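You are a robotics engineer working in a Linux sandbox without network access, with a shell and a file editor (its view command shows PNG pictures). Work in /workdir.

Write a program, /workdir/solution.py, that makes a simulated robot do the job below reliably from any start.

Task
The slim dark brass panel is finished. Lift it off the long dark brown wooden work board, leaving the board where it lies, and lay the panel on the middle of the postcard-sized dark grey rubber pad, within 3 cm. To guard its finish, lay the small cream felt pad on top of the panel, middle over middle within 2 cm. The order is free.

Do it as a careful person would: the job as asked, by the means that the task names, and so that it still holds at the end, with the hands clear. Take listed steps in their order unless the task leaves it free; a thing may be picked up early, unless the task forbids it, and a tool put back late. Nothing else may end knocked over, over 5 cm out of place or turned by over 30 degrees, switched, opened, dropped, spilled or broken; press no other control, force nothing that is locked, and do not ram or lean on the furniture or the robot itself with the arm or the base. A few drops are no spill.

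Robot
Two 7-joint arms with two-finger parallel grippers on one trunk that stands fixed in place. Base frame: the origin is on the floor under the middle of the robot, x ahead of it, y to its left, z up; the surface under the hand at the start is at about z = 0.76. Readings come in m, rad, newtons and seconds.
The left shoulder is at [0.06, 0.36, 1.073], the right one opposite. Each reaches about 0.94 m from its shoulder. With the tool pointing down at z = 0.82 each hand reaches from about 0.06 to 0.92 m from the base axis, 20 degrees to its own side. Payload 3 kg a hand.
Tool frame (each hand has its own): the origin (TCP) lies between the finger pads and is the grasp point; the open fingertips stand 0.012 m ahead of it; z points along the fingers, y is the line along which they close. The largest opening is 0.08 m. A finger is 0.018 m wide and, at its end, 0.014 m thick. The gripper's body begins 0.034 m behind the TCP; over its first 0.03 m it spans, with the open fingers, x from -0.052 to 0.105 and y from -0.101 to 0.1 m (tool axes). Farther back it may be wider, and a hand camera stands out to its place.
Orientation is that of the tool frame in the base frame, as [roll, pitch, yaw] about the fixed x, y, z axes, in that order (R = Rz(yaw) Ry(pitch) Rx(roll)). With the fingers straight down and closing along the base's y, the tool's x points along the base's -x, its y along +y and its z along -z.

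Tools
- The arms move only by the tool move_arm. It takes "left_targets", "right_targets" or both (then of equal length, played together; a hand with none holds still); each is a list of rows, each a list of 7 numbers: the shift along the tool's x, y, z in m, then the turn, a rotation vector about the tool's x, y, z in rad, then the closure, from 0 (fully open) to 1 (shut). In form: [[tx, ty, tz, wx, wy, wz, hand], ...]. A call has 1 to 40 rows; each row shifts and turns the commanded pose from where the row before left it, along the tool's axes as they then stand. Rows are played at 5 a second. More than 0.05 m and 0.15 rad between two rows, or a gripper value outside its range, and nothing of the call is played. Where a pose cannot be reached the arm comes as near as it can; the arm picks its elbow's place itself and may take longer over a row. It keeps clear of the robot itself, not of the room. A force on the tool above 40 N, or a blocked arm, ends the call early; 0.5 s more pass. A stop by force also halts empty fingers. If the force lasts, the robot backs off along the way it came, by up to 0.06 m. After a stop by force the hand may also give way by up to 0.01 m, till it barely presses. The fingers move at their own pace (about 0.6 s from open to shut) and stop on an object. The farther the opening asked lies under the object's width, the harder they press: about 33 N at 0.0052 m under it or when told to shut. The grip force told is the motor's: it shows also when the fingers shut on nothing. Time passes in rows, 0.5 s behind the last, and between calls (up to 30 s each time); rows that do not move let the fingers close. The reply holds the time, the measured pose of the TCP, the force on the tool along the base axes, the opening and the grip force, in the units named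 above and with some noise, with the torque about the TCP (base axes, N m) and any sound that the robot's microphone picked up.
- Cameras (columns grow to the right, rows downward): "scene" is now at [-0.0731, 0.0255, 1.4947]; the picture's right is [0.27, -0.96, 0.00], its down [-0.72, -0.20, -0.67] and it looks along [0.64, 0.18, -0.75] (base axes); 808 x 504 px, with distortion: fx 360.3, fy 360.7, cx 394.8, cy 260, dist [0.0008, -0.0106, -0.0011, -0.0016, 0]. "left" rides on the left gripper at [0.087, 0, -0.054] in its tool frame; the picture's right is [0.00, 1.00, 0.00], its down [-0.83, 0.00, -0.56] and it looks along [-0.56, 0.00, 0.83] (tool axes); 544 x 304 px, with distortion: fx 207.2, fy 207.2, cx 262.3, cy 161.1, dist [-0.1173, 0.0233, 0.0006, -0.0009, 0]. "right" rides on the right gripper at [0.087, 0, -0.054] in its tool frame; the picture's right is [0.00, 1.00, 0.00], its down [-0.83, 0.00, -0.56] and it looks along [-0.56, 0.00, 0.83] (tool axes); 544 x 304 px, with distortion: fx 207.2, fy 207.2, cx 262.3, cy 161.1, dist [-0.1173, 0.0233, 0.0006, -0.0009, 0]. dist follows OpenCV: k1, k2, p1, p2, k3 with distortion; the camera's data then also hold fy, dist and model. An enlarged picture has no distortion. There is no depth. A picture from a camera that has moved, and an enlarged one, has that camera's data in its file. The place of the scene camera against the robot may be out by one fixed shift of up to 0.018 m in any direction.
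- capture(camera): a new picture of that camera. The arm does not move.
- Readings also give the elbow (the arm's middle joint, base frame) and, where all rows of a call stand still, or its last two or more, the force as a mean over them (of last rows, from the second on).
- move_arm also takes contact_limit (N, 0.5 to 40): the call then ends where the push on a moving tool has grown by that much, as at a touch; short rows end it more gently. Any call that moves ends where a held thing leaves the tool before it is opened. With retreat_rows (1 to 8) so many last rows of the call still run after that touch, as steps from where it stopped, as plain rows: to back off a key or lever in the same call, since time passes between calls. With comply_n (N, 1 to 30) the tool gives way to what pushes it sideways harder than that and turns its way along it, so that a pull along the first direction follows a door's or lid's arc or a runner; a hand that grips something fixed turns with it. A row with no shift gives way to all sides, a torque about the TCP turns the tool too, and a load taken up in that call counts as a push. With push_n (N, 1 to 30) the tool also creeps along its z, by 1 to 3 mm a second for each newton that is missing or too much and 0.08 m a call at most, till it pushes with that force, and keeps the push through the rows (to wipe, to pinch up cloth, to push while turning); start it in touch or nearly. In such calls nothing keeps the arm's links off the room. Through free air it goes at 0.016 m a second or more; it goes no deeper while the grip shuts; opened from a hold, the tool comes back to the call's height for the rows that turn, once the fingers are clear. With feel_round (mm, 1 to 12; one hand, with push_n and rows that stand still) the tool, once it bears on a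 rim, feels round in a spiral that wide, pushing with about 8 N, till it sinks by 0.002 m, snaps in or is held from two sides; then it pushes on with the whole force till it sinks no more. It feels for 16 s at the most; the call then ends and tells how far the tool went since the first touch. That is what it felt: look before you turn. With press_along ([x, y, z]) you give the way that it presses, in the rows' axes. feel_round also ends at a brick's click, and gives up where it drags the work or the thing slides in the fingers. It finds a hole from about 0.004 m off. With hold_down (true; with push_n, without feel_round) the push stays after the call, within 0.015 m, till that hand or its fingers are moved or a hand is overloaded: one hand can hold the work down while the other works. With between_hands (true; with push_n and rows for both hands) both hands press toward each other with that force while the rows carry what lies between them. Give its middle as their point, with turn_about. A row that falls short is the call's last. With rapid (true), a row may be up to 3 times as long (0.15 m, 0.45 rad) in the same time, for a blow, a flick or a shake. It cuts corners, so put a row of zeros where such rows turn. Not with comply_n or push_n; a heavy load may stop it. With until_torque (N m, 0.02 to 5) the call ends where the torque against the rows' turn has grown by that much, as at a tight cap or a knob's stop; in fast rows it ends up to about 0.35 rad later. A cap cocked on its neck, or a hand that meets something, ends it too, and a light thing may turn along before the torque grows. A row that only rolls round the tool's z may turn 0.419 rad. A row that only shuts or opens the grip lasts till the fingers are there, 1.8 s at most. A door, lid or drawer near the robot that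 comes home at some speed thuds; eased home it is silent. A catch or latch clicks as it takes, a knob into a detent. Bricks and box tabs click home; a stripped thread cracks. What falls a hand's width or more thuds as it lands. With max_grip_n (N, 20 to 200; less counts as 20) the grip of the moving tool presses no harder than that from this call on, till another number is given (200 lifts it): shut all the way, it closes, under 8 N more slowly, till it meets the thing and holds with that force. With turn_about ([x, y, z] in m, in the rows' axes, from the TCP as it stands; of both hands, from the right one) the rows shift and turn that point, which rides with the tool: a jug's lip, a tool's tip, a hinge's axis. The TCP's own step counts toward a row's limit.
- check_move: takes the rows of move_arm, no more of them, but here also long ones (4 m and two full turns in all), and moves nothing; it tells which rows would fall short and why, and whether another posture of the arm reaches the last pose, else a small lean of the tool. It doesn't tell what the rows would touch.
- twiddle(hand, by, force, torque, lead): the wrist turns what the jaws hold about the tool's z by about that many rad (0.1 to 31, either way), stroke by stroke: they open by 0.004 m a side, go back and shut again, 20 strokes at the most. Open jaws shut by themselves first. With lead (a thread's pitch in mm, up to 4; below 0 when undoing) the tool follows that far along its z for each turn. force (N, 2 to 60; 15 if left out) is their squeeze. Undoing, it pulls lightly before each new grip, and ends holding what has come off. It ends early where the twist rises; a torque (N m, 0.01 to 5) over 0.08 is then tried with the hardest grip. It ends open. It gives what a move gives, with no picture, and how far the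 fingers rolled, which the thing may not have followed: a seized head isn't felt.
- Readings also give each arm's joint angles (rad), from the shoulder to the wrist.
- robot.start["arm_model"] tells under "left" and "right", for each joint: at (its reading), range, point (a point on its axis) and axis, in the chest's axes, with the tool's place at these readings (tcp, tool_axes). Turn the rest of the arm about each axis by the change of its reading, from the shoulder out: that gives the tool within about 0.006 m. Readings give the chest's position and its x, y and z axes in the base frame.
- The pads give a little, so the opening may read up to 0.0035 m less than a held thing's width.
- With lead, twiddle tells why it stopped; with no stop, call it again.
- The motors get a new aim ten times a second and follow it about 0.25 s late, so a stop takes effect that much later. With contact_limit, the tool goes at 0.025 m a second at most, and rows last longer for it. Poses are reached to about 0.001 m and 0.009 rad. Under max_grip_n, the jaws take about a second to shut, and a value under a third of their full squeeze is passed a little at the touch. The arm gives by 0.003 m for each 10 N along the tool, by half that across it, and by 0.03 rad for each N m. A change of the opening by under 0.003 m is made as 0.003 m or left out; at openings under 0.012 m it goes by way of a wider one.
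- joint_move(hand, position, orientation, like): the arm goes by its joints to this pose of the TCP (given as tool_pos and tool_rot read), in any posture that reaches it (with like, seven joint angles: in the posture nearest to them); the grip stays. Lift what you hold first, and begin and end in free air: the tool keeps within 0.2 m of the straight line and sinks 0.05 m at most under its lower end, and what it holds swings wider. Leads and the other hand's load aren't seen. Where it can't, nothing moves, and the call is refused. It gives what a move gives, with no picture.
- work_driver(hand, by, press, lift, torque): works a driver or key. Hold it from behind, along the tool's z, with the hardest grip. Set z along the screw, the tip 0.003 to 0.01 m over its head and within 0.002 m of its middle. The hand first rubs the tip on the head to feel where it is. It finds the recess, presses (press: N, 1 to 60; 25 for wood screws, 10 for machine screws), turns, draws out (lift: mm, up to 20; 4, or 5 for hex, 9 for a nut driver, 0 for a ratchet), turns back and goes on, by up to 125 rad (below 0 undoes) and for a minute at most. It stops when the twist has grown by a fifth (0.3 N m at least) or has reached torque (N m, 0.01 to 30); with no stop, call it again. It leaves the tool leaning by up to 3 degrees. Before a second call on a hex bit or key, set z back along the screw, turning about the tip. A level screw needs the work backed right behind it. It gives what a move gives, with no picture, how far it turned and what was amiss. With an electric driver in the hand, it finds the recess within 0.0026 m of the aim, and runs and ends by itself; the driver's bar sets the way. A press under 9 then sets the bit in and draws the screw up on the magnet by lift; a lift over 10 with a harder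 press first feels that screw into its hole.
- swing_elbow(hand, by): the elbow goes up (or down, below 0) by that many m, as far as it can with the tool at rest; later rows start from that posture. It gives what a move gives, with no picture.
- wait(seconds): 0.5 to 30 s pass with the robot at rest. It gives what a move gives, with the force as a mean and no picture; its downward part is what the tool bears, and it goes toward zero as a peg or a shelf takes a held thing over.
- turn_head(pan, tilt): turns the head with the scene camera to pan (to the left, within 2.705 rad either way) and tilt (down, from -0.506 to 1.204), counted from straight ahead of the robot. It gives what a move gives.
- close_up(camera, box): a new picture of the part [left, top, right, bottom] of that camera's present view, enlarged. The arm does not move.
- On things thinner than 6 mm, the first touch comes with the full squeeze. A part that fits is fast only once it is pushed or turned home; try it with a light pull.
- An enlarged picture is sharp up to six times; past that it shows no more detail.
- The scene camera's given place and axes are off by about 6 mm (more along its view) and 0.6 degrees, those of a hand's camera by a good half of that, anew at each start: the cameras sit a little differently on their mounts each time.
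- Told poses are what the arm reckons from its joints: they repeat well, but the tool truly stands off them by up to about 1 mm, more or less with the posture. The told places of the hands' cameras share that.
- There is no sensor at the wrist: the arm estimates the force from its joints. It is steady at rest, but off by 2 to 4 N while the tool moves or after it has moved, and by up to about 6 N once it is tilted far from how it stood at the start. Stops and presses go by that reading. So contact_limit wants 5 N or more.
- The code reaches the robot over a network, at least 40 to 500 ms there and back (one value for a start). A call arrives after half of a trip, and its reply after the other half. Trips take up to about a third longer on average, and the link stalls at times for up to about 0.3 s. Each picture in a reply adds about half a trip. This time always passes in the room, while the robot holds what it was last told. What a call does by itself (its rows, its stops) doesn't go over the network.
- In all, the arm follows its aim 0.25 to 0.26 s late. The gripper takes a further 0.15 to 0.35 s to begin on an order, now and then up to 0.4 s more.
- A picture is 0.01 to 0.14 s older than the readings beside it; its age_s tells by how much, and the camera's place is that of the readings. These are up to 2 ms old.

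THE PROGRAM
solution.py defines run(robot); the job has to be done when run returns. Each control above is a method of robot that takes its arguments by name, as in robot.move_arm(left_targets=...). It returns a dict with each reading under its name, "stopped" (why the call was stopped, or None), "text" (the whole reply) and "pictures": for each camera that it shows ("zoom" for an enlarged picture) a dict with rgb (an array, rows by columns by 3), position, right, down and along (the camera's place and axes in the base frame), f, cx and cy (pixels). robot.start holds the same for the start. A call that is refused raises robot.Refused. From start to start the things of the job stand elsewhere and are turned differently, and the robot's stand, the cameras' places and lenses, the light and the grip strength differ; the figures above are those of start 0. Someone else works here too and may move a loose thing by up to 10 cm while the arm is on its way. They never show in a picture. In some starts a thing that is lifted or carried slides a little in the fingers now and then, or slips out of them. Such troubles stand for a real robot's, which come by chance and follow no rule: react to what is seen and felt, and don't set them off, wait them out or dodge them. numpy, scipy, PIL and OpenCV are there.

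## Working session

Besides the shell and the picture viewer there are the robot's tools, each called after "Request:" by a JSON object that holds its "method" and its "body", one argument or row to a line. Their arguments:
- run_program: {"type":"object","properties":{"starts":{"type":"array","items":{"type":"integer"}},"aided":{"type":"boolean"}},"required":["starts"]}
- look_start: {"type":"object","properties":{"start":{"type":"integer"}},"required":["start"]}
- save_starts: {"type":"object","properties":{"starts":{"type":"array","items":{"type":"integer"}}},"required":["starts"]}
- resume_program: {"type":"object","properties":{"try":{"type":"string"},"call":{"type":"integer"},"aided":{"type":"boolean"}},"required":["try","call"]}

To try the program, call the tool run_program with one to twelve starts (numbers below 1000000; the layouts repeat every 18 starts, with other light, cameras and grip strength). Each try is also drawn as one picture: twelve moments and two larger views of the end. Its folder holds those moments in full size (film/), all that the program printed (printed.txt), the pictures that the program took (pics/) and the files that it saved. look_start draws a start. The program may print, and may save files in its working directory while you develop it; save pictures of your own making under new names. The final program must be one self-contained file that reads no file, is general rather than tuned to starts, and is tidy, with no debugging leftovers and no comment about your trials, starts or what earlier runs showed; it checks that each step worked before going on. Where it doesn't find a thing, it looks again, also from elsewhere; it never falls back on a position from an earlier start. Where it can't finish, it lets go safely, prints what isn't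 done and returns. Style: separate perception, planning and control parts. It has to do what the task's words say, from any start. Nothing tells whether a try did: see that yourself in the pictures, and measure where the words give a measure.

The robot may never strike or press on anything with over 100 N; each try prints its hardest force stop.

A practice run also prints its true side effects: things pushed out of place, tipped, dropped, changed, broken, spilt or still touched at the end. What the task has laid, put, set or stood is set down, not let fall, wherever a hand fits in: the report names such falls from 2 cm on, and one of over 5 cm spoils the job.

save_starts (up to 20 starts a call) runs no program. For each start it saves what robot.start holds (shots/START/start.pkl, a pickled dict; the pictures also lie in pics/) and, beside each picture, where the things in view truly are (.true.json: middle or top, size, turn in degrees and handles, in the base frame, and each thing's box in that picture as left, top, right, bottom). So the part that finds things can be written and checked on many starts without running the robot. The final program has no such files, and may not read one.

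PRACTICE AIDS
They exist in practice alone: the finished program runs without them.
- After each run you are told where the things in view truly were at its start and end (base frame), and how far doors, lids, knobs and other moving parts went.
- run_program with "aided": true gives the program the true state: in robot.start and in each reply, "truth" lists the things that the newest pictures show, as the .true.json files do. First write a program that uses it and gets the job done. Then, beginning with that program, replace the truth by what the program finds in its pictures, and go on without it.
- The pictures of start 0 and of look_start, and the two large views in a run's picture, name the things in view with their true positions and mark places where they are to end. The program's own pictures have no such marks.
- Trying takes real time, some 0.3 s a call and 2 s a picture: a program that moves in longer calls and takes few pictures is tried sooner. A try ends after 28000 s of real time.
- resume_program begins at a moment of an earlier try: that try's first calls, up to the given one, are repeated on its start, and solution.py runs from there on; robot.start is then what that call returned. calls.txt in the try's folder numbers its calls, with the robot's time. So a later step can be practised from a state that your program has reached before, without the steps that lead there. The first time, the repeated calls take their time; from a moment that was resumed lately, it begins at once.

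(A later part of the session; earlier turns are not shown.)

Request:
{"method": "run_program", "body": {
  "starts": [0],
  "aided": true
}}

```text
start 0: the program ran to its end; ended at 51 s after 43 calls; force stops 0; side effects: none; picture: runs/003_start0/film.png
truly, at the start (base frame, m): brass control plate middle [0.58, -0.022, 0.768], turned -90.0 degrees; parts pad middle [0.654, 0.433, 0.761], turned 177.0 degrees; felt pad middle [0.627, 0.13, 0.762], turned -90.0 degrees; rosewood blank middle [0.58, -0.022, 0.763], turned -90.0 degrees; guitar pick middle [0.781, 0.358, 0.761], turned 60.0 degrees; guitar pick middle [0.783, 0.484, 0.761], turned -40.0 degrees; sanding block middle [0.82, -0.152, 0.773], turned -20.0 degrees; guitar pick middle [0.809, 0.428, 0.761], turned 10.0 degrees; guitar pick middle [0.798, 0.541, 0.761], turned -90.0 degrees; guitar jack plug middle [0.88, 0.478, 0.767], turned 177.0 degrees
truly, at the end (base frame, m): brass control plate middle [0.622, 0.242, 0.761], turned -38.0 degrees; parts pad middle [0.654, 0.433, 0.761], turned 177.0 degrees; felt pad middle [0.653, 0.433, 0.764], turned 3.0 degrees; guitar pick middle [0.783, 0.484, 0.761], turned -40.0 degrees; guitar pick middle [0.781, 0.358, 0.761], turned 60.0 degrees; guitar pick middle [0.809, 0.428, 0.761], turned 10.0 degrees; guitar jack plug middle [0.88, 0.478, 0.767], turned 177.0 degrees; foam wax applicator middle [0.97, 0.51, 0.773]; buffing cloth middle [0.853, 0.128, 0.763], its own corners [[0.746, 0.224, 0.763], [0.754, 0.027, 0.763], [0.953, 0.035, 0.763], [0.945, 0.232, 0.763]], 100% lying open; wax tin middle [1.065, 0.46, 0.769], turned -90.0 degrees; guitar lead middle [1.046, 0.236, 0.812]; guitar volume knob middle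 [0.945, 0.769, 0.825], turned to 300.0 degrees (shut 0.0, open 300.0); cross screwdriver middle [0.8, -0.51, 0.775], turned -82.0 degrees
truly, parts that move: guitar volume knob turns from 0 (shut) to 300 (open) degrees: 300 at the start, 300 to 300 on the way, 300 at the end
[-1.2, 0.8, -0.4] {"left joints allow a turn about the tool's z of": [3.142, -3.84]}
     brass control plate [0.622, 0.242, 0.761] -38.0 0 [0.76, 0.763]
     parts pad [0.654, 0.433, 0.761] 177.0 0 [0.76, 0.762]
     felt pad [0.627, 0.13, 0.763] -87.0 1 [0.76, 0.765]
     rosewood blank [0.58, -0.022, 0.763] -90.0 0 [0.76, 0.767]
raw [0.626, 0.1311, 0.8128] [3.14, 0.005, 1.569] None 40.6 gap 0.0343 22.7 [0.8, 0.9, -1.2] {"left joints allow a turn about the tool's z of": [2.967, -3.84]}
     brass control plate [0.622, 0.242, 0.761] -38.0 0 [0.76, 0.763]
     parts pad [0.654, 0.433, 0.761] 177.0 0 [0.76, 0.762]
     felt pad [0.626, 0.131, 0.803] -87.0 1 [0.801, 0.806]
     rosewood blank [0.58, -0.022, 0.763] -90.0 0 [0.76, 0.767]
go [0.654 0.433 0.825] [0.6537, 0.4328, 0.8256] [3.142, -0.002, -3.142] None 43.9 gap 0.0343 22.6 [-0.7, 0.1, -0.4] {"left joints allow a turn about the tool's z of": [4.189, -2.793]}
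     brass control plate [0.622, 0.242, 0.761] -38.0 0 [0.76, 0.763]
     parts pad [0.654, 0.433, 0.761] 177.0 0 [0.76, 0.762]
     felt pad [0.653, 0.433, 0.815] 3.0 1 [0.813, 0.818]
go [0.654 0.433 0.787] [0.6545, 0.4329, 0.7868] [-3.141, 0.0, -3.135] None 45.4 gap 0.0343 22.5 [-0.4, 0.9, 0.6] {"left joints allow a turn about the tool's z of": [4.189, -2.793]}
     brass control plate [0.622, 0.242, 0.761] -38.0 0 [0.76, 0.763]
     parts pad [0.654, 0.433, 0.761] 177.0 0 [0.76, 0.762]
     felt pad [0.654, 0.433, 0.777] 3.0 1 [0.774, 0.779]
go [0.654 0.433 0.771] [0.6535, 0.4327, 0.7748] [3.142, 0.0, 3.14] stopped in row 8 (left hand): the force on the tool changed by as much as was asked; the commanded pose now lies on the row's line, as far along as the tool got 47.9 gap 0.0343 22.9 [0.4, 0.7, 0.7] {"left joints allow a turn about the tool's z of": [4.189, -2.793]}
     brass control plate [0.622, 0.242, 0.761] -38.0 0 [0.76, 0.763]
     parts pad [0.654, 0.433, 0.761] 177.0 0 [0.76, 0.762]
     felt pad [0.653, 0.433, 0.765] 3.0 1 [0.763, 0.767]
raw [0.6535, 0.4327, 0.7748] [3.142, -0.001, 3.14] None 49.2 gap 0.0514 0.0 [0.2, 0.7, 0.5] {"left joints allow a turn about the tool's z of": [4.189, -2.793]}
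raw [0.6532, 0.4325, 0.855] [3.142, 0.0, 3.14] None 50.6 gap 0.0514 0.0 [-1.6, 0.0, -0.2] {"left joints allow a turn about the tool's z of": [4.189, -2.793]}
     brass control plate [0.622, 0.242, 0.761] -38.0 0 [0.76, 0.763]
     parts pad [0.654, 0.433, 0.761] 177.0 0 [0.76, 0.762]
     felt pad [0.653, 0.433, 0.764] 3.0 0 [0.762, 0.766]
```

```bash
cd /workdir; cat $(ls -d runs/* | tail -1)/printed.txt | cut -c1-260
```

```text
go [ 0.45 -0.45  1.05] [0.4504, -0.4508, 1.0499] [3.138, 0.0, 3.142] None 2.4 gap 0.08 0.0 [0.8, 2.2, -2.6] {}
go [ 0.58  -0.022  0.857] [0.5803, -0.0221, 0.8566] [3.141, -0.002, 1.569] None 5.5 gap 0.042 0.1 [-1.6, 1.2, 1.2] {"left joints allow a turn about the tool's z of": [3.316, -3.491]}
     brass control plate [0.58, -0.022, 0.768] -90.0 0 [0.767, 0.77]
     parts pad [0.654, 0.433, 0.761] 177.0 0 [0.76, 0.762]
     felt pad [0.627, 0.13, 0.762] -90.0 0 [0.76, 0.764]
     rosewood blank [0.58, -0.022, 0.763] -90.0 0 [0.76, 0.767]
go [ 0.58  -0.022  0.791] [0.5794, -0.0216, 0.7918] [3.14, 0.0, 1.573] None 6.8 gap 0.042 0.0 [-0.9, 1.1, 0.4] {"left joints allow a turn about the tool's z of": [3.316, -3.491]}
go [ 0.58  -0.022  0.789] [0.5799, -0.0221, 0.7888] [3.14, 0.002, 1.573] None 8.3 gap 0.042 0.1 [-0.2, 0.1, -0.3] {"left joints allow a turn about the tool's z of": [3.316, -3.491]}
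     brass control plate [0.58, -0.022, 0.768] -90.0 0 [0.767, 0.77]
     parts pad [0.654, 0.433, 0.761] 177.0 0 [0.76, 0.762]
     felt pad [0.627, 0.13, 0.762] -90.0 0 [0.76, 0.764]
     rosewood blank [0.58, -0.022, 0.763] -90.0 0 [0.76, 0.767]
go [ 0.58  -0.022  0.773] [0.5805, -0.0221, 0.7791] [3.14, 0.002, 1.573] stopped in row 7 (left hand): the force on the tool changed by as much as was asked; the commanded pose now lies on the row's line, as far along as the tool got 10.7 gap 0.042 0.0 [-0.8, 
time: 10.7
left_tool_pos: [0.5805, -0.0221, 0.7791]
left_tool_rot: [3.14, 0.002, 1.573]
left_contact_force: [-0.8, 0.1, 2.5]
left_wrist_torque: [-0.04, 0.01, 0.29]
left_finger_gap: 0.042
left_finger_f
wait [0.5805, -0.022, 0.7791] [3.14, 0.002, 1.573] None 11.8 gap 0.042 0.0 [-0.9, 0.3, 2.5] {}
raw [0.5805, -0.0222, 0.7802] [3.14, 0.002, 1.573] None 13.1 gap 0.042 0.1 [-0.9, 0.5, 1.6] {"left joints allow a turn about the tool's z of": [3.316, -3.491]}
raw [0.5803, -0.0222, 0.7799] [-3.136, 0.004, 1.565] None 14.6 gap 0.0271 23.1 [-1.2, 1.4, 0.8] {"left joints allow a turn about the tool's z of": [3.316, -3.491]}
     brass control plate [0.58, -0.023, 0.769] -90.0 0 [0.767, 0.77]
     parts pad [0.654, 0.433, 0.761] 177.0 0 [0.76, 0.762]
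     felt pad [0.627, 0.13, 0.762] -90.0 0 [0.76, 0.764]
     rosewood blank [0.58, -0.022, 0.763] -90.0 0 [0.76, 0.767]
raw [0.58, -0.0219, 0.8198] [-3.135, 0.002, 1.567] None 16.1 gap 0.0271 22.5 [-0.9, 1.3, -0.4] {"left joints allow a turn about the tool's z of": [3.316, -3.491]}
     brass control plate [0.58, -0.022, 0.808] -90.0 0 [0.807, 0.81]
     parts pad [0.654, 0.433, 0.761] 177.0 0 [0.76, 0.762]
     felt pad [0.627, 0.13, 0.762] -90.0 0 [0.76, 0.764]
     rosewood blank [0.58, -0.022, 0.763] -90.0 0 [0.76, 0.767]
go [0.654 0.433 0.822] [0.6325, 0.304, 0.8221] [3.14, 0.0, 2.694] stopped in row 9 (left hand): the held thing left the tool; the commanded pose is now the measured one 19.2 gap 0.0 3.9 [-0.1, 0.8, 0.0] {"left joints allow a turn about the tool's z of": [4.014
     brass control plate [0.622, 0.242, 0.761] -38.0 0 [0.76, 0.763]
     parts pad [0.654, 0.433, 0.761] 177.0 0 [0.76, 0.762]
     felt pad [0.627, 0.13, 0.762] -90.0 0 [0.76, 0.764]
     rosewood blank [0.58, -0.022, 0.763] -90.0 0 [0.76, 0.767]
go [0.654 0.433 0.784] [0.6541, 0.4329, 0.7836] [-3.14, -0.005, 3.142] None 21.3 gap 0.0 4.2 [-3.0, 1.0, 0.0] {"left joints allow a turn about the tool's z of": [4.189, -2.793]}
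     brass control plate [0.622, 0.242, 0.761] -38.0 0 [0.76, 0.763]
     parts pad [0.654, 0.433, 0.761] 177.0 0 [0.76, 0.762]
     felt pad [0.627, 0.13, 0.762] -90.0 0 [0.76, 0.764]
go [0.654 0.433 0.768] [0.654, 0.4326, 0.7751] [3.14, 0.004, -3.142] stopped in row 7 (left hand): the force on the tool changed by as much as was asked; the commanded pose now lies on the row's line, as far along as the tool got 23.5 gap 0.0 4.2 [-1.7, 0.9, 0
     brass control plate [0.622, 0.242, 0.761] -38.0 0 [0.76, 0.763]
     parts pad [0.654, 0.433, 0.761] 177.0 0 [0.76, 0.762]
     felt pad [0.627, 0.13, 0.762] -90.0 0 [0.76, 0.764]
raw [0.654, 0.4327, 0.7751] [3.14, 0.004, -3.142] None 25.1 gap 0.04 0.0 [-1.6, 1.0, 1.0] {"left joints allow a turn about the tool's z of": [4.189, -2.793]}
raw [0.6536, 0.4327, 0.8555] [3.14, 0.004, -3.142] None 26.5 gap 0.04 0.0 [-0.1, -0.1, 0.0] {"left joints allow a turn about the tool's z of": [4.189, -2.793]}
     brass control plate [0.622, 0.242, 0.761] -38.0 0 [0.76, 0.763]
     parts pad [0.654, 0.433, 0.761] 177.0 0 [0.76, 0.762]
     felt pad [0.627, 0.13, 0.762] -90.0 0 [0.76, 0.764]
go [0.627 0.13  0.85 ] [0.6268, 0.1302, 0.8491] [-3.14, -0.005, 1.565] None 29.8 gap 0.0529 0.0 [-0.1, 1.4, 0.2] {"left joints allow a turn about the tool's z of": [2.967, -3.84]}
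     brass control plate [0.622, 0.242, 0.761] -38.0 0 [0.76, 0.763]
     parts pad [0.654, 0.433, 0.761] 177.0 0 [0.76, 0.762]
     felt pad [0.627, 0.13, 0.762] -90.0 0 [0.76, 0.764]
     rosewood blank [0.58, -0.022, 0.763] -90.0 0 [0.76, 0.767]
go [0.627 0.13  0.784] [0.6278, 0.1296, 0.7843] [3.14, 0.005, 1.578] None 31.2 gap 0.0529 0.1 [-2.4, 0.3, -0.7] {"left joints allow a turn about the tool's z of": [3.142, -3.84]}
go [0.627 0.13  0.782] [0.6267, 0.1291, 0.7823] [-3.141, -0.004, 1.569] None 32.5 gap 0.0529 0.0 [-2.8, 0.7, -0.2] {"left joints allow a turn about the tool's z of": [3.142, -3.84]}
     brass control plate [0.622, 0.242, 0.761] -38.0 0 [0.76, 0.763]
     parts pad [0.654, 0.433, 0.761] 177.0 0 [0.76, 0.762]
     felt pad [0.627, 0.13, 0.762] -90.0 0 [0.76, 0.764]
     rosewood blank [0.58, -0.022, 0.763] -90.0 0 [0.76, 0.767]
go [0.627 0.13  0.766] [0.6267, 0.13, 0.7723] [-3.141, -0.004, 1.569] stopped in row 8 (left hand): the force on the tool changed by as much as was asked; the commanded pose now lies on the row's line, as far along as the tool got 35.0 gap 0.0529 0.2 [-0.8, 1.
time: 35.0
left_tool_pos: [0.6267, 0.13, 0.7723]
left_tool_rot: [-3.141, -0.004, 1.569]
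left_contact_force: [-0.8, 1.8, 1.2]
left_wrist_torque: [-0.13, -0.03, 0.08]
left_finger_gap: 0.0529
left_finger
wait [0.6268, 0.1299, 0.7723] [-3.141, -0.004, 1.569] None 36.1 gap 0.0529 0.0 [-1.1, 1.5, 0.8] {}
raw [0.6268, 0.1301, 0.7727] [3.138, 0.005, 1.569] None 37.4 gap 0.0529 0.1 [-0.7, 0.9, 0.4] {"left joints allow a turn about the tool's z of": [3.142, -3.84]}
raw [0.6266, 0.1302, 0.7727] [3.14, 0.005, 1.569] None 39.1 gap 0.0343 22.4 [-1.2, 0.8, -0.4] {"left joints allow a turn about the tool's z of": [3.142, -3.84]}
     brass control plate [0.622, 0.242, 0.761] -38.0 0 [0.76, 0.763]
     parts pad [0.654, 0.433, 0.761] 177.0 0 [0.76, 0.762]
     felt pad [0.627, 0.13, 0.763] -87.0 1 [0.76, 0.765]
     rosewood blank [0.58, -0.022, 0.763] -90.0 0 [0.76, 0.767]
raw [0.626, 0.1311, 0.8128] [3.14, 0.005, 1.569] None 40.6 gap 0.0343 22.7 [0.8, 0.9, -1.2] {"left joints allow a turn about the tool's z of": [2.967, -3.84]}
     brass control plate [0.622, 0.242, 0.761] -38.0 0 [0.76, 0.763]
     parts pad [0.654, 0.433, 0.761] 177.0 0 [0.76, 0.762]
     felt pad [0.626, 0.131, 0.803] -87.0 1 [0.801, 0.806]
     rosewood blank [0.58, -0.022, 0.763] -90.0 0 [0.76, 0.767]
go [0.654 0.433 0.825] [0.6537, 0.4328, 0.8256] [3.142, -0.002, -3.142] None 43.9 gap 0.0343 22.6 [-0.7, 0.1, -0.4] {"left joints allow a turn about the tool's z of": [4.189, -2.793]}
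     brass control plate [0.622, 0.242, 0.761] -38.0 0 [0.76, 0.763]
     parts pad [0.654, 0.433, 0.761] 177.0 0 [0.76, 0.762]
     felt pad [0.653, 0.433, 0.815] 3.0 1 [0.813, 0.818]
go [0.654 0.433 0.787] [0.6545, 0.4329, 0.7868] [-3.141, 0.0, -3.135] None 45.4 gap 0.0343 22.5 [-0.4, 0.9, 0.6] {"left joints allow a turn about the tool's z of": [4.189, -2.793]}
     brass control plate [0.622, 0.242, 0.761] -38.0 0 [0.76, 0.763]
     parts pad [0.654, 0.433, 0.761] 177.0 0 [0.76, 0.762]
     felt pad [0.654, 0.433, 0.777] 3.0 1 [0.774, 0.779]
go [0.654 0.433 0.771] [0.6535, 0.4327, 0.7748] [3.142, 0.0, 3.14] stopped in row 8 (left hand): the force on the tool changed by as much as was asked; the commanded pose now lies on the row's line, as far along as the tool got 47.9 gap 0.0343 22.9 [0.4, 0.7, 
     brass control plate [0.622, 0.242, 0.761] -38.0 0 [0.76, 0.763]
     parts pad [0.654, 0.433, 0.761] 177.0 0 [0.76, 0.762]
     felt pad [0.653, 0.433, 0.765] 3.0 1 [0.763, 0.767]
raw [0.6535, 0.4327, 0.7748] [3.142, -0.001, 3.14] None 49.2 gap 0.0514 0.0 [0.2, 0.7, 0.5] {"left joints allow a turn about the tool's z of": [4.189, -2.793]}
raw [0.6532, 0.4325, 0.855] [3.142, 0.0, 3.14] None 50.6 gap 0.0514 0.0 [-1.6, 0.0, -0.2] {"left joints allow a turn about the tool's z of": [4.189, -2.793]}
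     brass control plate [0.622, 0.242, 0.761] -38.0 0 [0.76, 0.763]
     parts pad [0.654, 0.433, 0.761] 177.0 0 [0.76, 0.762]
     felt pad [0.653, 0.433, 0.764] 3.0 0 [0.762, 0.766]
```

Request:
{"method": "save_starts", "body": {
  "starts": [18,19,20,21,22,23,24,25,26,27,28,29,30,31,32,33,34,35,36,37]
}}

```text
shots/18: start.pkl, pics/000_scene.true.json, pics/000_right.true.json, pics/000_left.true.json
shots/19: start.pkl, pics/000_scene.true.json, pics/000_right.true.json, pics/000_left.true.json
shots/20: start.pkl, pics/000_scene.true.json, pics/000_right.true.json, pics/000_left.true.json
shots/21: start.pkl, pics/000_scene.true.json, pics/000_right.true.json, pics/000_left.true.json
shots/22: start.pkl, pics/000_scene.true.json, pics/000_right.true.json, pics/000_left.true.json
shots/23: start.pkl, pics/000_scene.true.json, pics/000_right.true.json, pics/000_left.true.json
shots/24: start.pkl, pics/000_scene.true.json, pics/000_right.true.json, pics/000_left.true.json
shots/25: start.pkl, pics/000_scene.true.json, pics/000_right.true.json, pics/000_left.true.json
shots/26: start.pkl, pics/000_scene.true.json, pics/000_right.true.json, pics/000_left.true.json
shots/27: start.pkl, pics/000_scene.true.json, pics/000_right.true.json, pics/000_left.true.json
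shots/28: start.pkl, pics/000_scene.true.json, pics/000_right.true.json, pics/000_left.true.json
shots/29: start.pkl, pics/000_scene.true.json, pics/000_right.true.json, pics/000_left.true.json
shots/30: start.pkl, pics/000_scene.true.json, pics/000_right.true.json, pics/000_left.true.json
shots/31: start.pkl, pics/000_scene.true.json, pics/000_right.true.json, pics/000_left.true.json
shots/32: start.pkl, pics/000_scene.true.json, pics/000_right.true.json, pics/000_left.true.json
shots/33: start.pkl, pics/000_scene.true.json, pics/000_right.true.json, pics/000_left.true.json
shots/34: start.pkl, pics/000_scene.true.json, pics/000_right.true.json, pics/000_left.true.json
shots/35: start.pkl, pics/000_scene.true.json, pics/000_right.true.json, pics/000_left.true.json
shots/36: start.pkl, pics/000_scene.true.json, pics/000_right.true.json, pics/000_left.true.json
shots/37: start.pkl, pics/000_scene.true.json, pics/000_right.true.json, pics/000_left.true.json
```

```bash
cd /workdir; mkdir -p dev; cat > dev/common.py <<'EOF'
import pickle, json, numpy as np, cv2
NAMES={'brass control plate':'panel','parts pad':'pad','felt pad':'felt','rosewood blank':'board'}
def load(s):
    d=pickle.load(open(f'/workdir/shots/{s}/start.pkl','rb'))
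    T={}
    for c in ['scene','left','right']:
        for t in json.load(open(f'/workdir/shots/{s}/pics/000_{c}.true.json'))['things']:
            if t['name'] in NAMES: T[NAMES[t['name']]]=t
    return d,T
def project(pic,P):
    d=P-pic['position']; z=d@pic['along']; zz=np.maximum(z,1e-3)
    x=d@pic['right']/zz; y=d@pic['down']/zz
    k1,k2,p1,p2,k3=pic.get('dist',np.zeros(5)); r2=x*x+y*y
    f=1+k1*r2+k2*r2**2+k3*r2**3
    xd=x*f+2*p1*x*y+p2*(r2+2*x*x); yd=y*f+p1*(r2+2*y*y)+2*p2*x*y
    return pic['cx']+pic['f']*xd, pic['cy']+pic.get('fy',pic['f'])*yd
def ortho(pic,c,half,res,z):
    xs=c[0]+np.arange(-half[0],half[0],res); ys=c[1]+np.arange(-half[1],half[1],res)
    X,Y=np.meshgrid(xs,ys,indexing='ij'); P=np.dstack([X,Y,np.full_like(X,z)])
    u,v=project(pic,P)
    return cv2.remap(pic['rgb'],u.astype('f4'),v.astype('f4'),cv2.INTER_LINEAR)
EOF
cat > dev/mosaic.py <<'EOF'
import sys; sys.path.insert(0,'/workdir/dev')
from common import *
rows=[]
for s in range(0,38):
    d,T=load(s); row=[]
    for k,cams in (('panel',['scene','right']),('felt',['scene','left','right']),('pad',['scene','left'])):
        for c in cams:
            t=T[k]; im=ortho(d['pictures'][c],t['centre'],(0.05,0.06) if k!='pad' else (0.1,0.12),0.001 if k!='pad' else 0.002,t['foot_top_z'][1])
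            row.append(cv2.resize(im,(108,84))[:,:,::-1])
    rows.append(np.hstack(row))
cv2.imwrite('/workdir/my/mos.png',np.hstack([np.vstack(rows[:19]),np.vstack(rows[19:])]))
EOF
python3 dev/mosaic.py
```

```text
(no output)
```

View /workdir/my/mos.png

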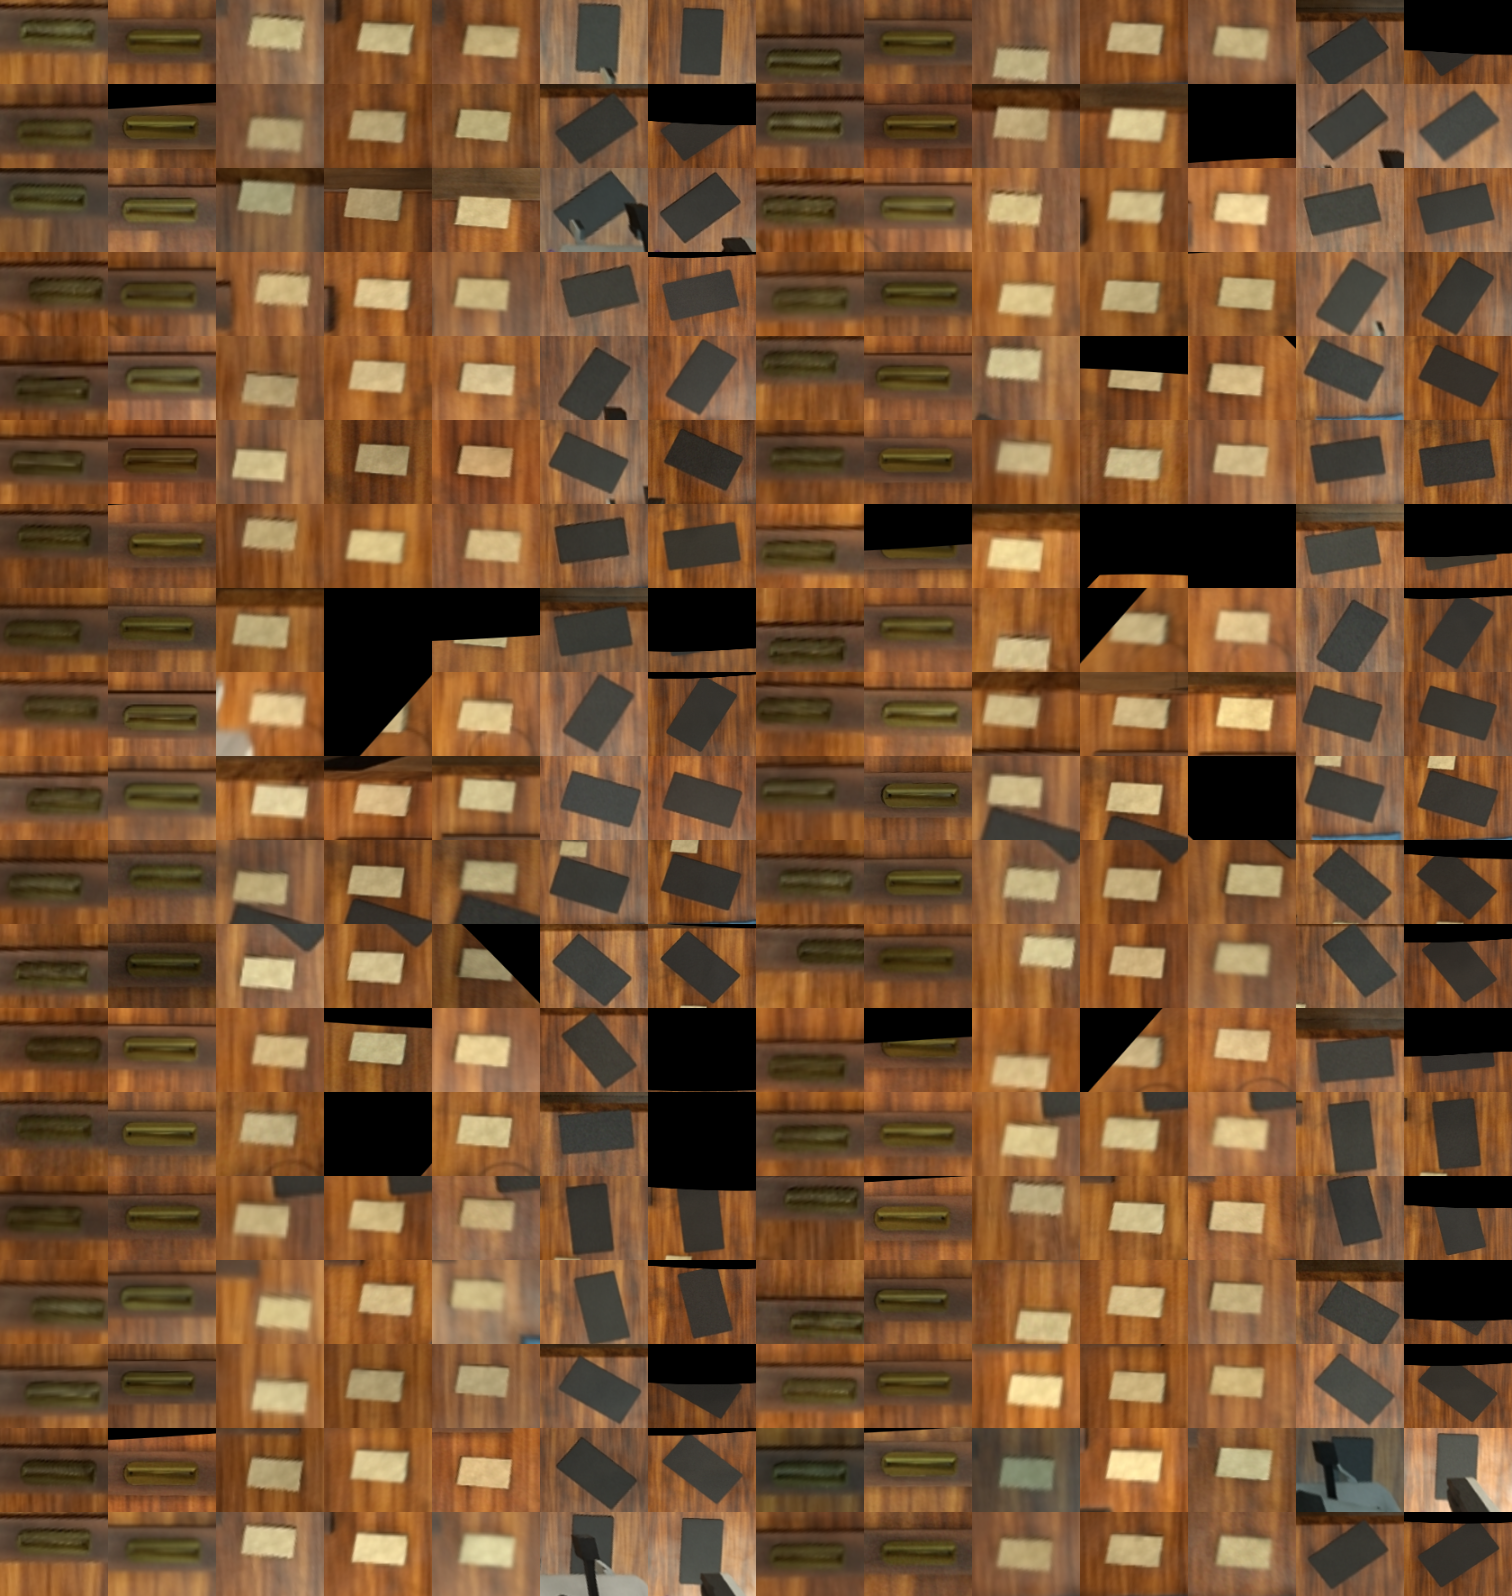

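```bash
cd /workdir; cat > dev/stats.py <<'EOF'
import sys; sys.path.insert(0,'/workdir/dev')
from common import *
def feat(rgb):
    l=np.log(rgb.astype('f4')+6)
    return np.stack([l[...,0]-l[...,1],l[...,1]-l[...,2],l[...,1]],-1)
out={k:[] for k in ['table','panel','felt','pad','board']}
for s in range(38):
    d,T=load(s)
    for c in ['left','right']:
        pic=d['pictures'][c]
        im=ortho(pic,(0.62,0.0),(0.15,0.5),0.004,0.76); ok=im.sum(2)>0
        tb=np.median(feat(im)[ok],0); out['table'].append(tb)
        for k,t in T.items():
            cc=np.array(t['centre'],float)
            if k=='board': cc[1]+=0.07
            u,v=project(pic,cc)
            if not(15<u<529 and 15<v<200): continue
            h={'panel':(0.009,0.03),'felt':(0.01,0.02),'pad':(0.02,0.02),'board':(0.015,0.015)}[k]
            im=ortho(pic,cc,h,0.001,t['foot_top_z'][1])
            m=np.median(feat(im).reshape(-1,3),0)
            out[k].append(np.r_[m,m-tb])
np.set_printoptions(precision=2,suppress=True)
for k,v in out.items():
    v=np.array(v); print(k,len(v)); print(np.percentile(v,[0,5,50,95,100],axis=0))
ims=[load(35)[0]['pictures']['scene']['rgb'],load(2)[0]['pictures']['scene']['rgb']]
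a=np.hstack(ims); b=np.hstack([load(s)[0]['pictures'][c]['rgb'] for s,c in ((35,'left'),(5,'left'),(11,'right'))])[:,:1616]
cv2.imwrite('/workdir/my/z.png',np.vstack([a,b])[:,:,::-1])
EOF
python3 dev/stats.py
```

```text
table 76
[[0.31 0.37 4.25]
 [0.37 0.44 4.38]
 [0.45 0.57 4.56]
 [0.49 0.64 4.74]
 [0.55 0.68 4.86]]
panel 64
[[ 0.11  0.54  3.66 -0.34  0.02 -0.77]
 [ 0.12  0.65  3.79 -0.3   0.08 -0.69]
 [ 0.23  0.85  4.19 -0.22  0.29 -0.41]
 [ 0.31  1.07  4.46 -0.15  0.47 -0.22]
 [ 0.34  1.1   4.55 -0.13  0.52 -0.16]]
felt 63
[[ 0.04  0.25  4.98 -0.37 -0.34  0.53]
 [ 0.08  0.28  5.09 -0.36 -0.32  0.57]
 [ 0.11  0.31  5.24 -0.34 -0.26  0.66]
 [ 0.14  0.34  5.39 -0.26 -0.1   0.76]
 [ 0.2   0.37  5.41 -0.24 -0.06  0.8 ]]
pad 44
[[-0.06  0.04  3.89 -0.48 -0.57 -0.63]
 [-0.02  0.07  3.97 -0.47 -0.54 -0.56]
 [ 0.05  0.1   4.12 -0.39 -0.46 -0.45]
 [ 0.09  0.15  4.36 -0.34 -0.31 -0.24]
 [ 0.12  0.16  4.41 -0.32 -0.29 -0.17]]
board 68
[[ 0.16  0.16  3.87 -0.22 -0.4  -0.53]
 [ 0.22  0.2   4.   -0.2  -0.38 -0.46]
 [ 0.31  0.29  4.18 -0.12 -0.27 -0.38]
 [ 0.39  0.35  4.45 -0.08 -0.17 -0.25]
 [ 0.41  0.4   4.51 -0.06 -0.14 -0.22]]
```

View /workdir/my/z.png

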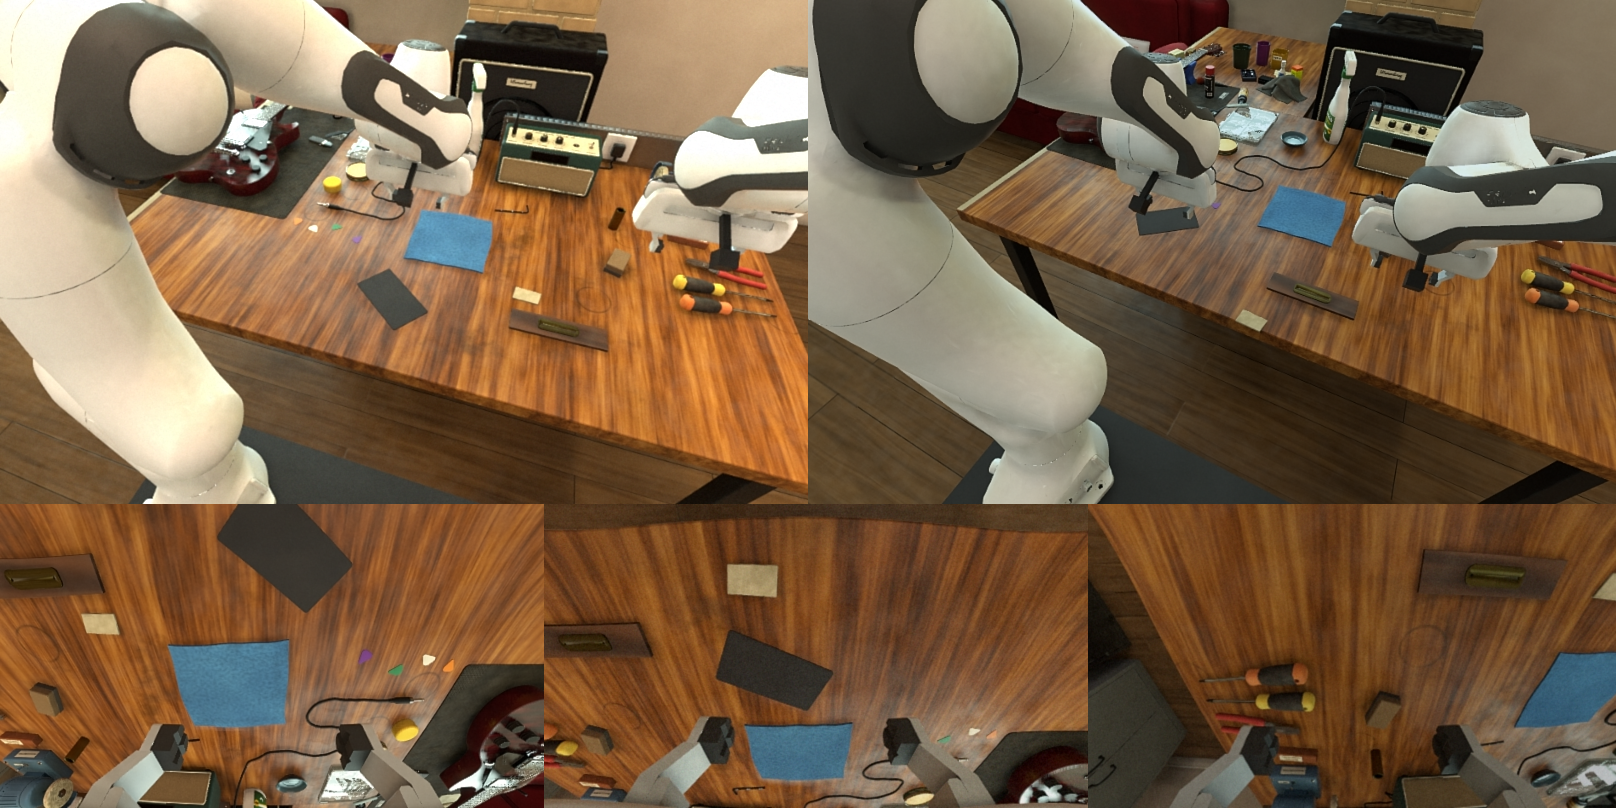

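```bash
cd /workdir; python3 -c "
import sys; sys.path.insert(0,'dev')
from common import *
d=load(36)[0]['pictures']
b=np.vstack([cv2.resize(d['left']['rgb'],(451,252)),cv2.resize(d['right']['rgb'],(451,252))])
cv2.imwrite('my/z.png',np.hstack([d['scene']['rgb'],b])[:,:,::-1])"
```

```text
(no output)
```

View /workdir/my/z.png

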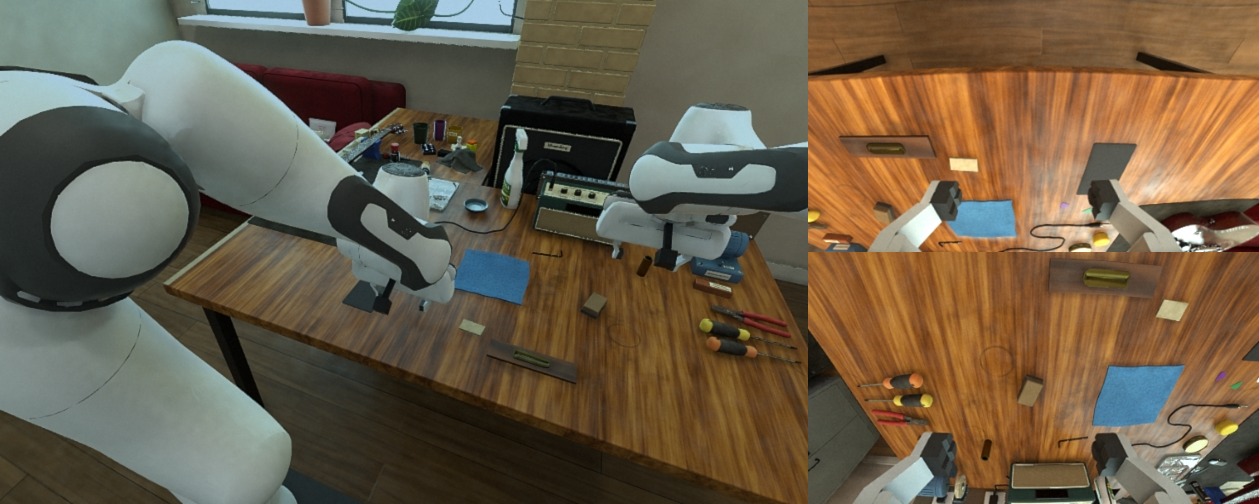

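Request:
{"method": "save_starts", "body": {
  "starts": [38,39,40,41,42,43,44,45,46,47,48,49,50,51,52,53,54,55,56,57]
}}

```text
shots/38: start.pkl, pics/000_scene.true.json, pics/000_right.true.json, pics/000_left.true.json
shots/39: start.pkl, pics/000_scene.true.json, pics/000_right.true.json, pics/000_left.true.json
shots/40: start.pkl, pics/000_scene.true.json, pics/000_right.true.json, pics/000_left.true.json
shots/41: start.pkl, pics/000_scene.true.json, pics/000_right.true.json, pics/000_left.true.json
shots/42: start.pkl, pics/000_scene.true.json, pics/000_right.true.json, pics/000_left.true.json
shots/43: start.pkl, pics/000_scene.true.json, pics/000_right.true.json, pics/000_left.true.json
shots/44: start.pkl, pics/000_scene.true.json, pics/000_right.true.json, pics/000_left.true.json
shots/45: start.pkl, pics/000_scene.true.json, pics/000_right.true.json, pics/000_left.true.json
shots/46: start.pkl, pics/000_scene.true.json, pics/000_right.true.json, pics/000_left.true.json
shots/47: start.pkl, pics/000_scene.true.json, pics/000_right.true.json, pics/000_left.true.json
shots/48: start.pkl, pics/000_scene.true.json, pics/000_right.true.json, pics/000_left.true.json
shots/49: start.pkl, pics/000_scene.true.json, pics/000_right.true.json, pics/000_left.true.json
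shots/50: start.pkl, pics/000_scene.true.json, pics/000_right.true.json, pics/000_left.true.json
shots/51: start.pkl, pics/000_scene.true.json, pics/000_right.true.json, pics/000_left.true.json
shots/52: start.pkl, pics/000_scene.true.json, pics/000_right.true.json, pics/000_left.true.json
shots/53: start.pkl, pics/000_scene.true.json, pics/000_right.true.json, pics/000_left.true.json
shots/54: start.pkl, pics/000_scene.true.json, pics/000_right.true.json, pics/000_left.true.json
shots/55: start.pkl, pics/000_scene.true.json, pics/000_right.true.json, pics/000_left.true.json
shots/56: start.pkl, pics/000_scene.true.json, pics/000_right.true.json, pics/000_left.true.json
shots/57: start.pkl, pics/000_scene.true.json, pics/000_right.true.json, pics/000_left.true.json
```

Request:
{"method": "save_starts", "body": {
  "starts": [58,59,60,61,62,63,64,65,66,67,68,69,70,71,72,73,74,75,76,77]
}}

```text
shots/58: start.pkl, pics/000_scene.true.json, pics/000_right.true.json, pics/000_left.true.json
shots/59: start.pkl, pics/000_scene.true.json, pics/000_right.true.json, pics/000_left.true.json
shots/60: start.pkl, pics/000_scene.true.json, pics/000_right.true.json, pics/000_left.true.json
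shots/61: start.pkl, pics/000_scene.true.json, pics/000_right.true.json, pics/000_left.true.json
shots/62: start.pkl, pics/000_scene.true.json, pics/000_right.true.json, pics/000_left.true.json
shots/63: start.pkl, pics/000_scene.true.json, pics/000_right.true.json, pics/000_left.true.json
shots/64: start.pkl, pics/000_scene.true.json, pics/000_right.true.json, pics/000_left.true.json
shots/65: start.pkl, pics/000_scene.true.json, pics/000_right.true.json, pics/000_left.true.json
shots/66: start.pkl, pics/000_scene.true.json, pics/000_right.true.json, pics/000_left.true.json
shots/67: start.pkl, pics/000_scene.true.json, pics/000_right.true.json, pics/000_left.true.json
shots/68: start.pkl, pics/000_scene.true.json, pics/000_right.true.json, pics/000_left.true.json
shots/69: start.pkl, pics/000_scene.true.json, pics/000_right.true.json, pics/000_left.true.json
shots/70: start.pkl, pics/000_scene.true.json, pics/000_right.true.json, pics/000_left.true.json
shots/71: start.pkl, pics/000_scene.true.json, pics/000_right.true.json, pics/000_left.true.json
shots/72: start.pkl, pics/000_scene.true.json, pics/000_right.true.json, pics/000_left.true.json
shots/73: start.pkl, pics/000_scene.true.json, pics/000_right.true.json, pics/000_left.true.json
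shots/74: start.pkl, pics/000_scene.true.json, pics/000_right.true.json, pics/000_left.true.json
shots/75: start.pkl, pics/000_scene.true.json, pics/000_right.true.json, pics/000_left.true.json
shots/76: start.pkl, pics/000_scene.true.json, pics/000_right.true.json, pics/000_left.true.json
shots/77: start.pkl, pics/000_scene.true.json, pics/000_right.true.json, pics/000_left.true.json
```

```bash
cd /workdir; cat > dev/stats.py <<'EOF'
import sys; sys.path.insert(0,'/workdir/dev')
from common import *
def feat(rgb):
    l=np.log(rgb.astype('f4')+6)
    return np.stack([l[...,0]-l[...,1],l[...,1]-l[...,2],l[...,1]],-1)
np.set_printoptions(precision=2,suppress=True)
R=[]
for s in range(78):
    d,T=load(s)
    for c in ['scene','left','right']:
        pic=d['pictures'][c]
        im=ortho(pic,(0.6,0.0),(0.13,0.45),0.003,0.76); ok=im.sum(2)>0
        tb=np.median(feat(im)[ok],0)
        g=pic['rgb'][...,1].astype('f4'); n=np.median(np.abs(g-cv2.medianBlur(g,3)))
        R.append((s,c,tb,np.mean(np.abs(cv2.Laplacian(g,cv2.CV_32F)))))
for c in ['scene','left','right']:
    A=np.array([r[2] for r in R if r[1]==c]); m=np.median(A,0); print(c,m,A.std(0))
    for r in R:
        if r[1]==c and (np.abs(r[2]-m)>[0.09,0.15,0.28]).any(): print('   ',r[0],r[2],round(r[3],1))
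EOF
python3 dev/stats.py
```

```text
scene [0.4  0.51 4.64] [0.04 0.06 0.09]
    9 [0.34 0.36 4.8 ] 8.0
    36 [0.25 0.43 4.37] 6.8
    57 [0.41 0.56 4.34] 7.2
    61 [0.5  0.58 4.53] 11.4
    63 [0.3  0.37 4.66] 6.3
left [0.47 0.6  4.5 ] [0.02 0.03 0.08]
right [0.44 0.56 4.58] [0.04 0.08 0.11]
    5 [0.53 0.6  4.51] 9.1
    9 [0.31 0.36 4.74] 4.4
    11 [0.44 0.64 4.23] 6.3
    12 [0.36 0.38 4.79] 6.5
    13 [0.35 0.41 4.72] 7.8
    20 [0.55 0.69 4.37] 5.9
    48 [0.33 0.38 4.74] 5.1
```

```bash
cd /workdir; cat > solution.py <<'EOF'
import numpy as np, pickle
from scipy.spatial.transform import Rotation as Rot
NAMES={'brass control plate':'panel','parts pad':'pad','felt pad':'felt','rosewood blank':'board'}
def down(yaw):
    return Rot.from_euler('xyz',[np.pi,0,np.pi+yaw])
def run(robot):
    st={'r':robot.start}; log=[]; T={}
    rng=np.random.default_rng(int(abs(robot.start['left_tool_pos'][0])*1e4))
    SH={'left':np.array([0.06,0.36]),'right':np.array([0.06,-0.36])}
    def upd(r):
        for t in r['truth']:
            if t['name'] in NAMES: T[NAMES[t['name']]]=t
    upd(robot.start)
    Y={'left':0.0,'right':0.0}
    def rows_to(h,p1,yaw,g,step):
        r=st['r']; p=np.array(r[h+'_tool_pos']); R=Rot.from_euler('xyz',r[h+'_tool_rot'])
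        y0=Y[h]+((r[h+'_tool_rot'][2]-np.pi-Y[h]+np.pi)%(2*np.pi)-np.pi)
        d=np.array(p1)-p
        n=int(max(1,np.ceil(np.linalg.norm(d)/step),np.ceil(abs(yaw-y0)/0.135)))
        rows=[]
        for i in range(n):
            R1=down(y0+(yaw-y0)*(i+1)/n)
            rows.append([*map(float,R.inv().apply(d/n)),*map(float,(R.inv()*R1).as_rotvec()),g]); R=R1
        Y[h]=yaw
        return rows
    def raw(h,rows,tag='',**k):
        r=robot.move_arm(**{h+'_targets':rows},**k); st['r']=r
        if tag or r['stopped']: print(tag,h,r[h+'_tool_pos'],r[h+'_tool_rot'],(r['stopped'] or '')[:60],r['time'],'gap',r[h+'_finger_gap'],r[h+'_finger_force'],r[h+'_contact_force'])
        return r
    def go(h,p,yaw,g=0.0,step=0.04,tag='',**k): return raw(h,rows_to(h,p,yaw,g,step),tag,**k)
    def look(h,tag):
        r=robot.capture(camera=h); upd(r)
        log.append(dict(tag=tag,pic=r['pictures'][h],hand=h,T=dict(T),pos=st['r'][h+'_tool_pos'],rot=st['r'][h+'_tool_rot'],gap=st['r'][h+'_finger_gap']))
    def fit(h,xy,axis):
        d=np.array(xy[:2])-SH[h]; az=np.arctan2(d[1],d[0])+(-0.3 if h=='left' else 0.3)
        return az+((axis-az+np.pi/2)%np.pi-np.pi/2)
    def around(h,k,n,g):
        for i in range(n):
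            c=np.array(T[k]['centre']); 
            go(h,[c[0]+rng.uniform(-.02,.01),c[1]+rng.uniform(-.02,.02),rng.uniform(0.82,0.9)],fit(h,c,rng.uniform(0,np.pi)),g); look(h,'around '+k)
    def park(h): go(h,[0.35,0.62 if h=='left' else -0.62,1.05],0)
    park('left'); park('right')
    robot.turn_head(pan=0.1,tilt=0.85)
    r=robot.capture(camera='scene'); upd(r); log.append(dict(tag='scene',pic=r['pictures']['scene'],hand=None,T=dict(T)))
    r=robot.close_up(camera='scene',box=[130,100,680,420]); upd(r); log.append(dict(tag='zoom',pic=r['pictures']['zoom'],hand=None,T=dict(T)))
    def transfer(k,to,w):
        for attempt in range(4):
            dist=lambda h:max(np.linalg.norm(np.array(T[j]['centre'][:2])-SH[h]) for j in (k,to))
            h=min(SH,key=dist); g=1-(w+0.014)/0.08
            if st.get('h',h)!=h: park(st['h'])
            st['h']=h
            around(h,k,2,g)
            for z in (0.85,0.81):
                c=T[k]['centre']; yaw=fit(h,c,np.radians(T[k]['yaw']))
                go(h,[c[0],c[1],z],yaw,g); look(h,'over '+k)
            print(k,T[k]['centre'],T[k]['yaw'],T[k]['tilt'])
            if np.linalg.norm(np.array(T[k]['centre'][:2])-c[:2])>0.003: continue
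            z=T[k]['foot_top_z'][0]
            go(h,[c[0],c[1],z+0.012-0.006],yaw,g,step=0.003,contact_limit=6,tag='touch')
            raw(h,[[0,0,-0.0006,0,0,0,g],[0,0,0,0,0,0,1]],'close',max_grip_n=200 if k=='panel' else 25)
            p=st['r'][h+'_tool_pos']
            go(h,[p[0],p[1],0.80],yaw,1,step=0.01,tag='lift'); look(h,'held '+k)
            print('   held',T[k]['centre'],T[k]['yaw'],T[k]['tilt'],T[k]['foot_top_z'])
            ok=True
            for i in range(2):
                c=T[to]['centre']; yaw=fit(h,c,np.radians(T[to]['yaw']))
                r=go(h,[c[0],c[1],0.80],yaw,1,step=0.03,tag='carry'); look(h,'carry '+k)
                print('   held',T[k]['centre'],T[k]['yaw'],T[k]['tilt'],T[k]['foot_top_z'])
                if r[h+'_finger_gap']<0.01: ok=False;break
                if np.linalg.norm(np.array(T[to]['centre'][:2])-c[:2])<0.003: break
            if ok: go(h,[c[0],c[1],0.768],yaw,1,step=0.003,contact_limit=6,tag='set')
            raw(h,[[0,0,0,0,0,0,g]])
            p=st['r'][h+'_tool_pos']; go(h,[p[0],p[1],0.86],Y[h],g); look(h,'after '+k)
            if ok:
                around(h,k,2,g); return
    transfer('panel','pad',0.028)
    transfer('felt','panel',0.037)
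    pickle.dump(log,open('log.pkl','wb'))
EOF
```

```text
(no output)
```

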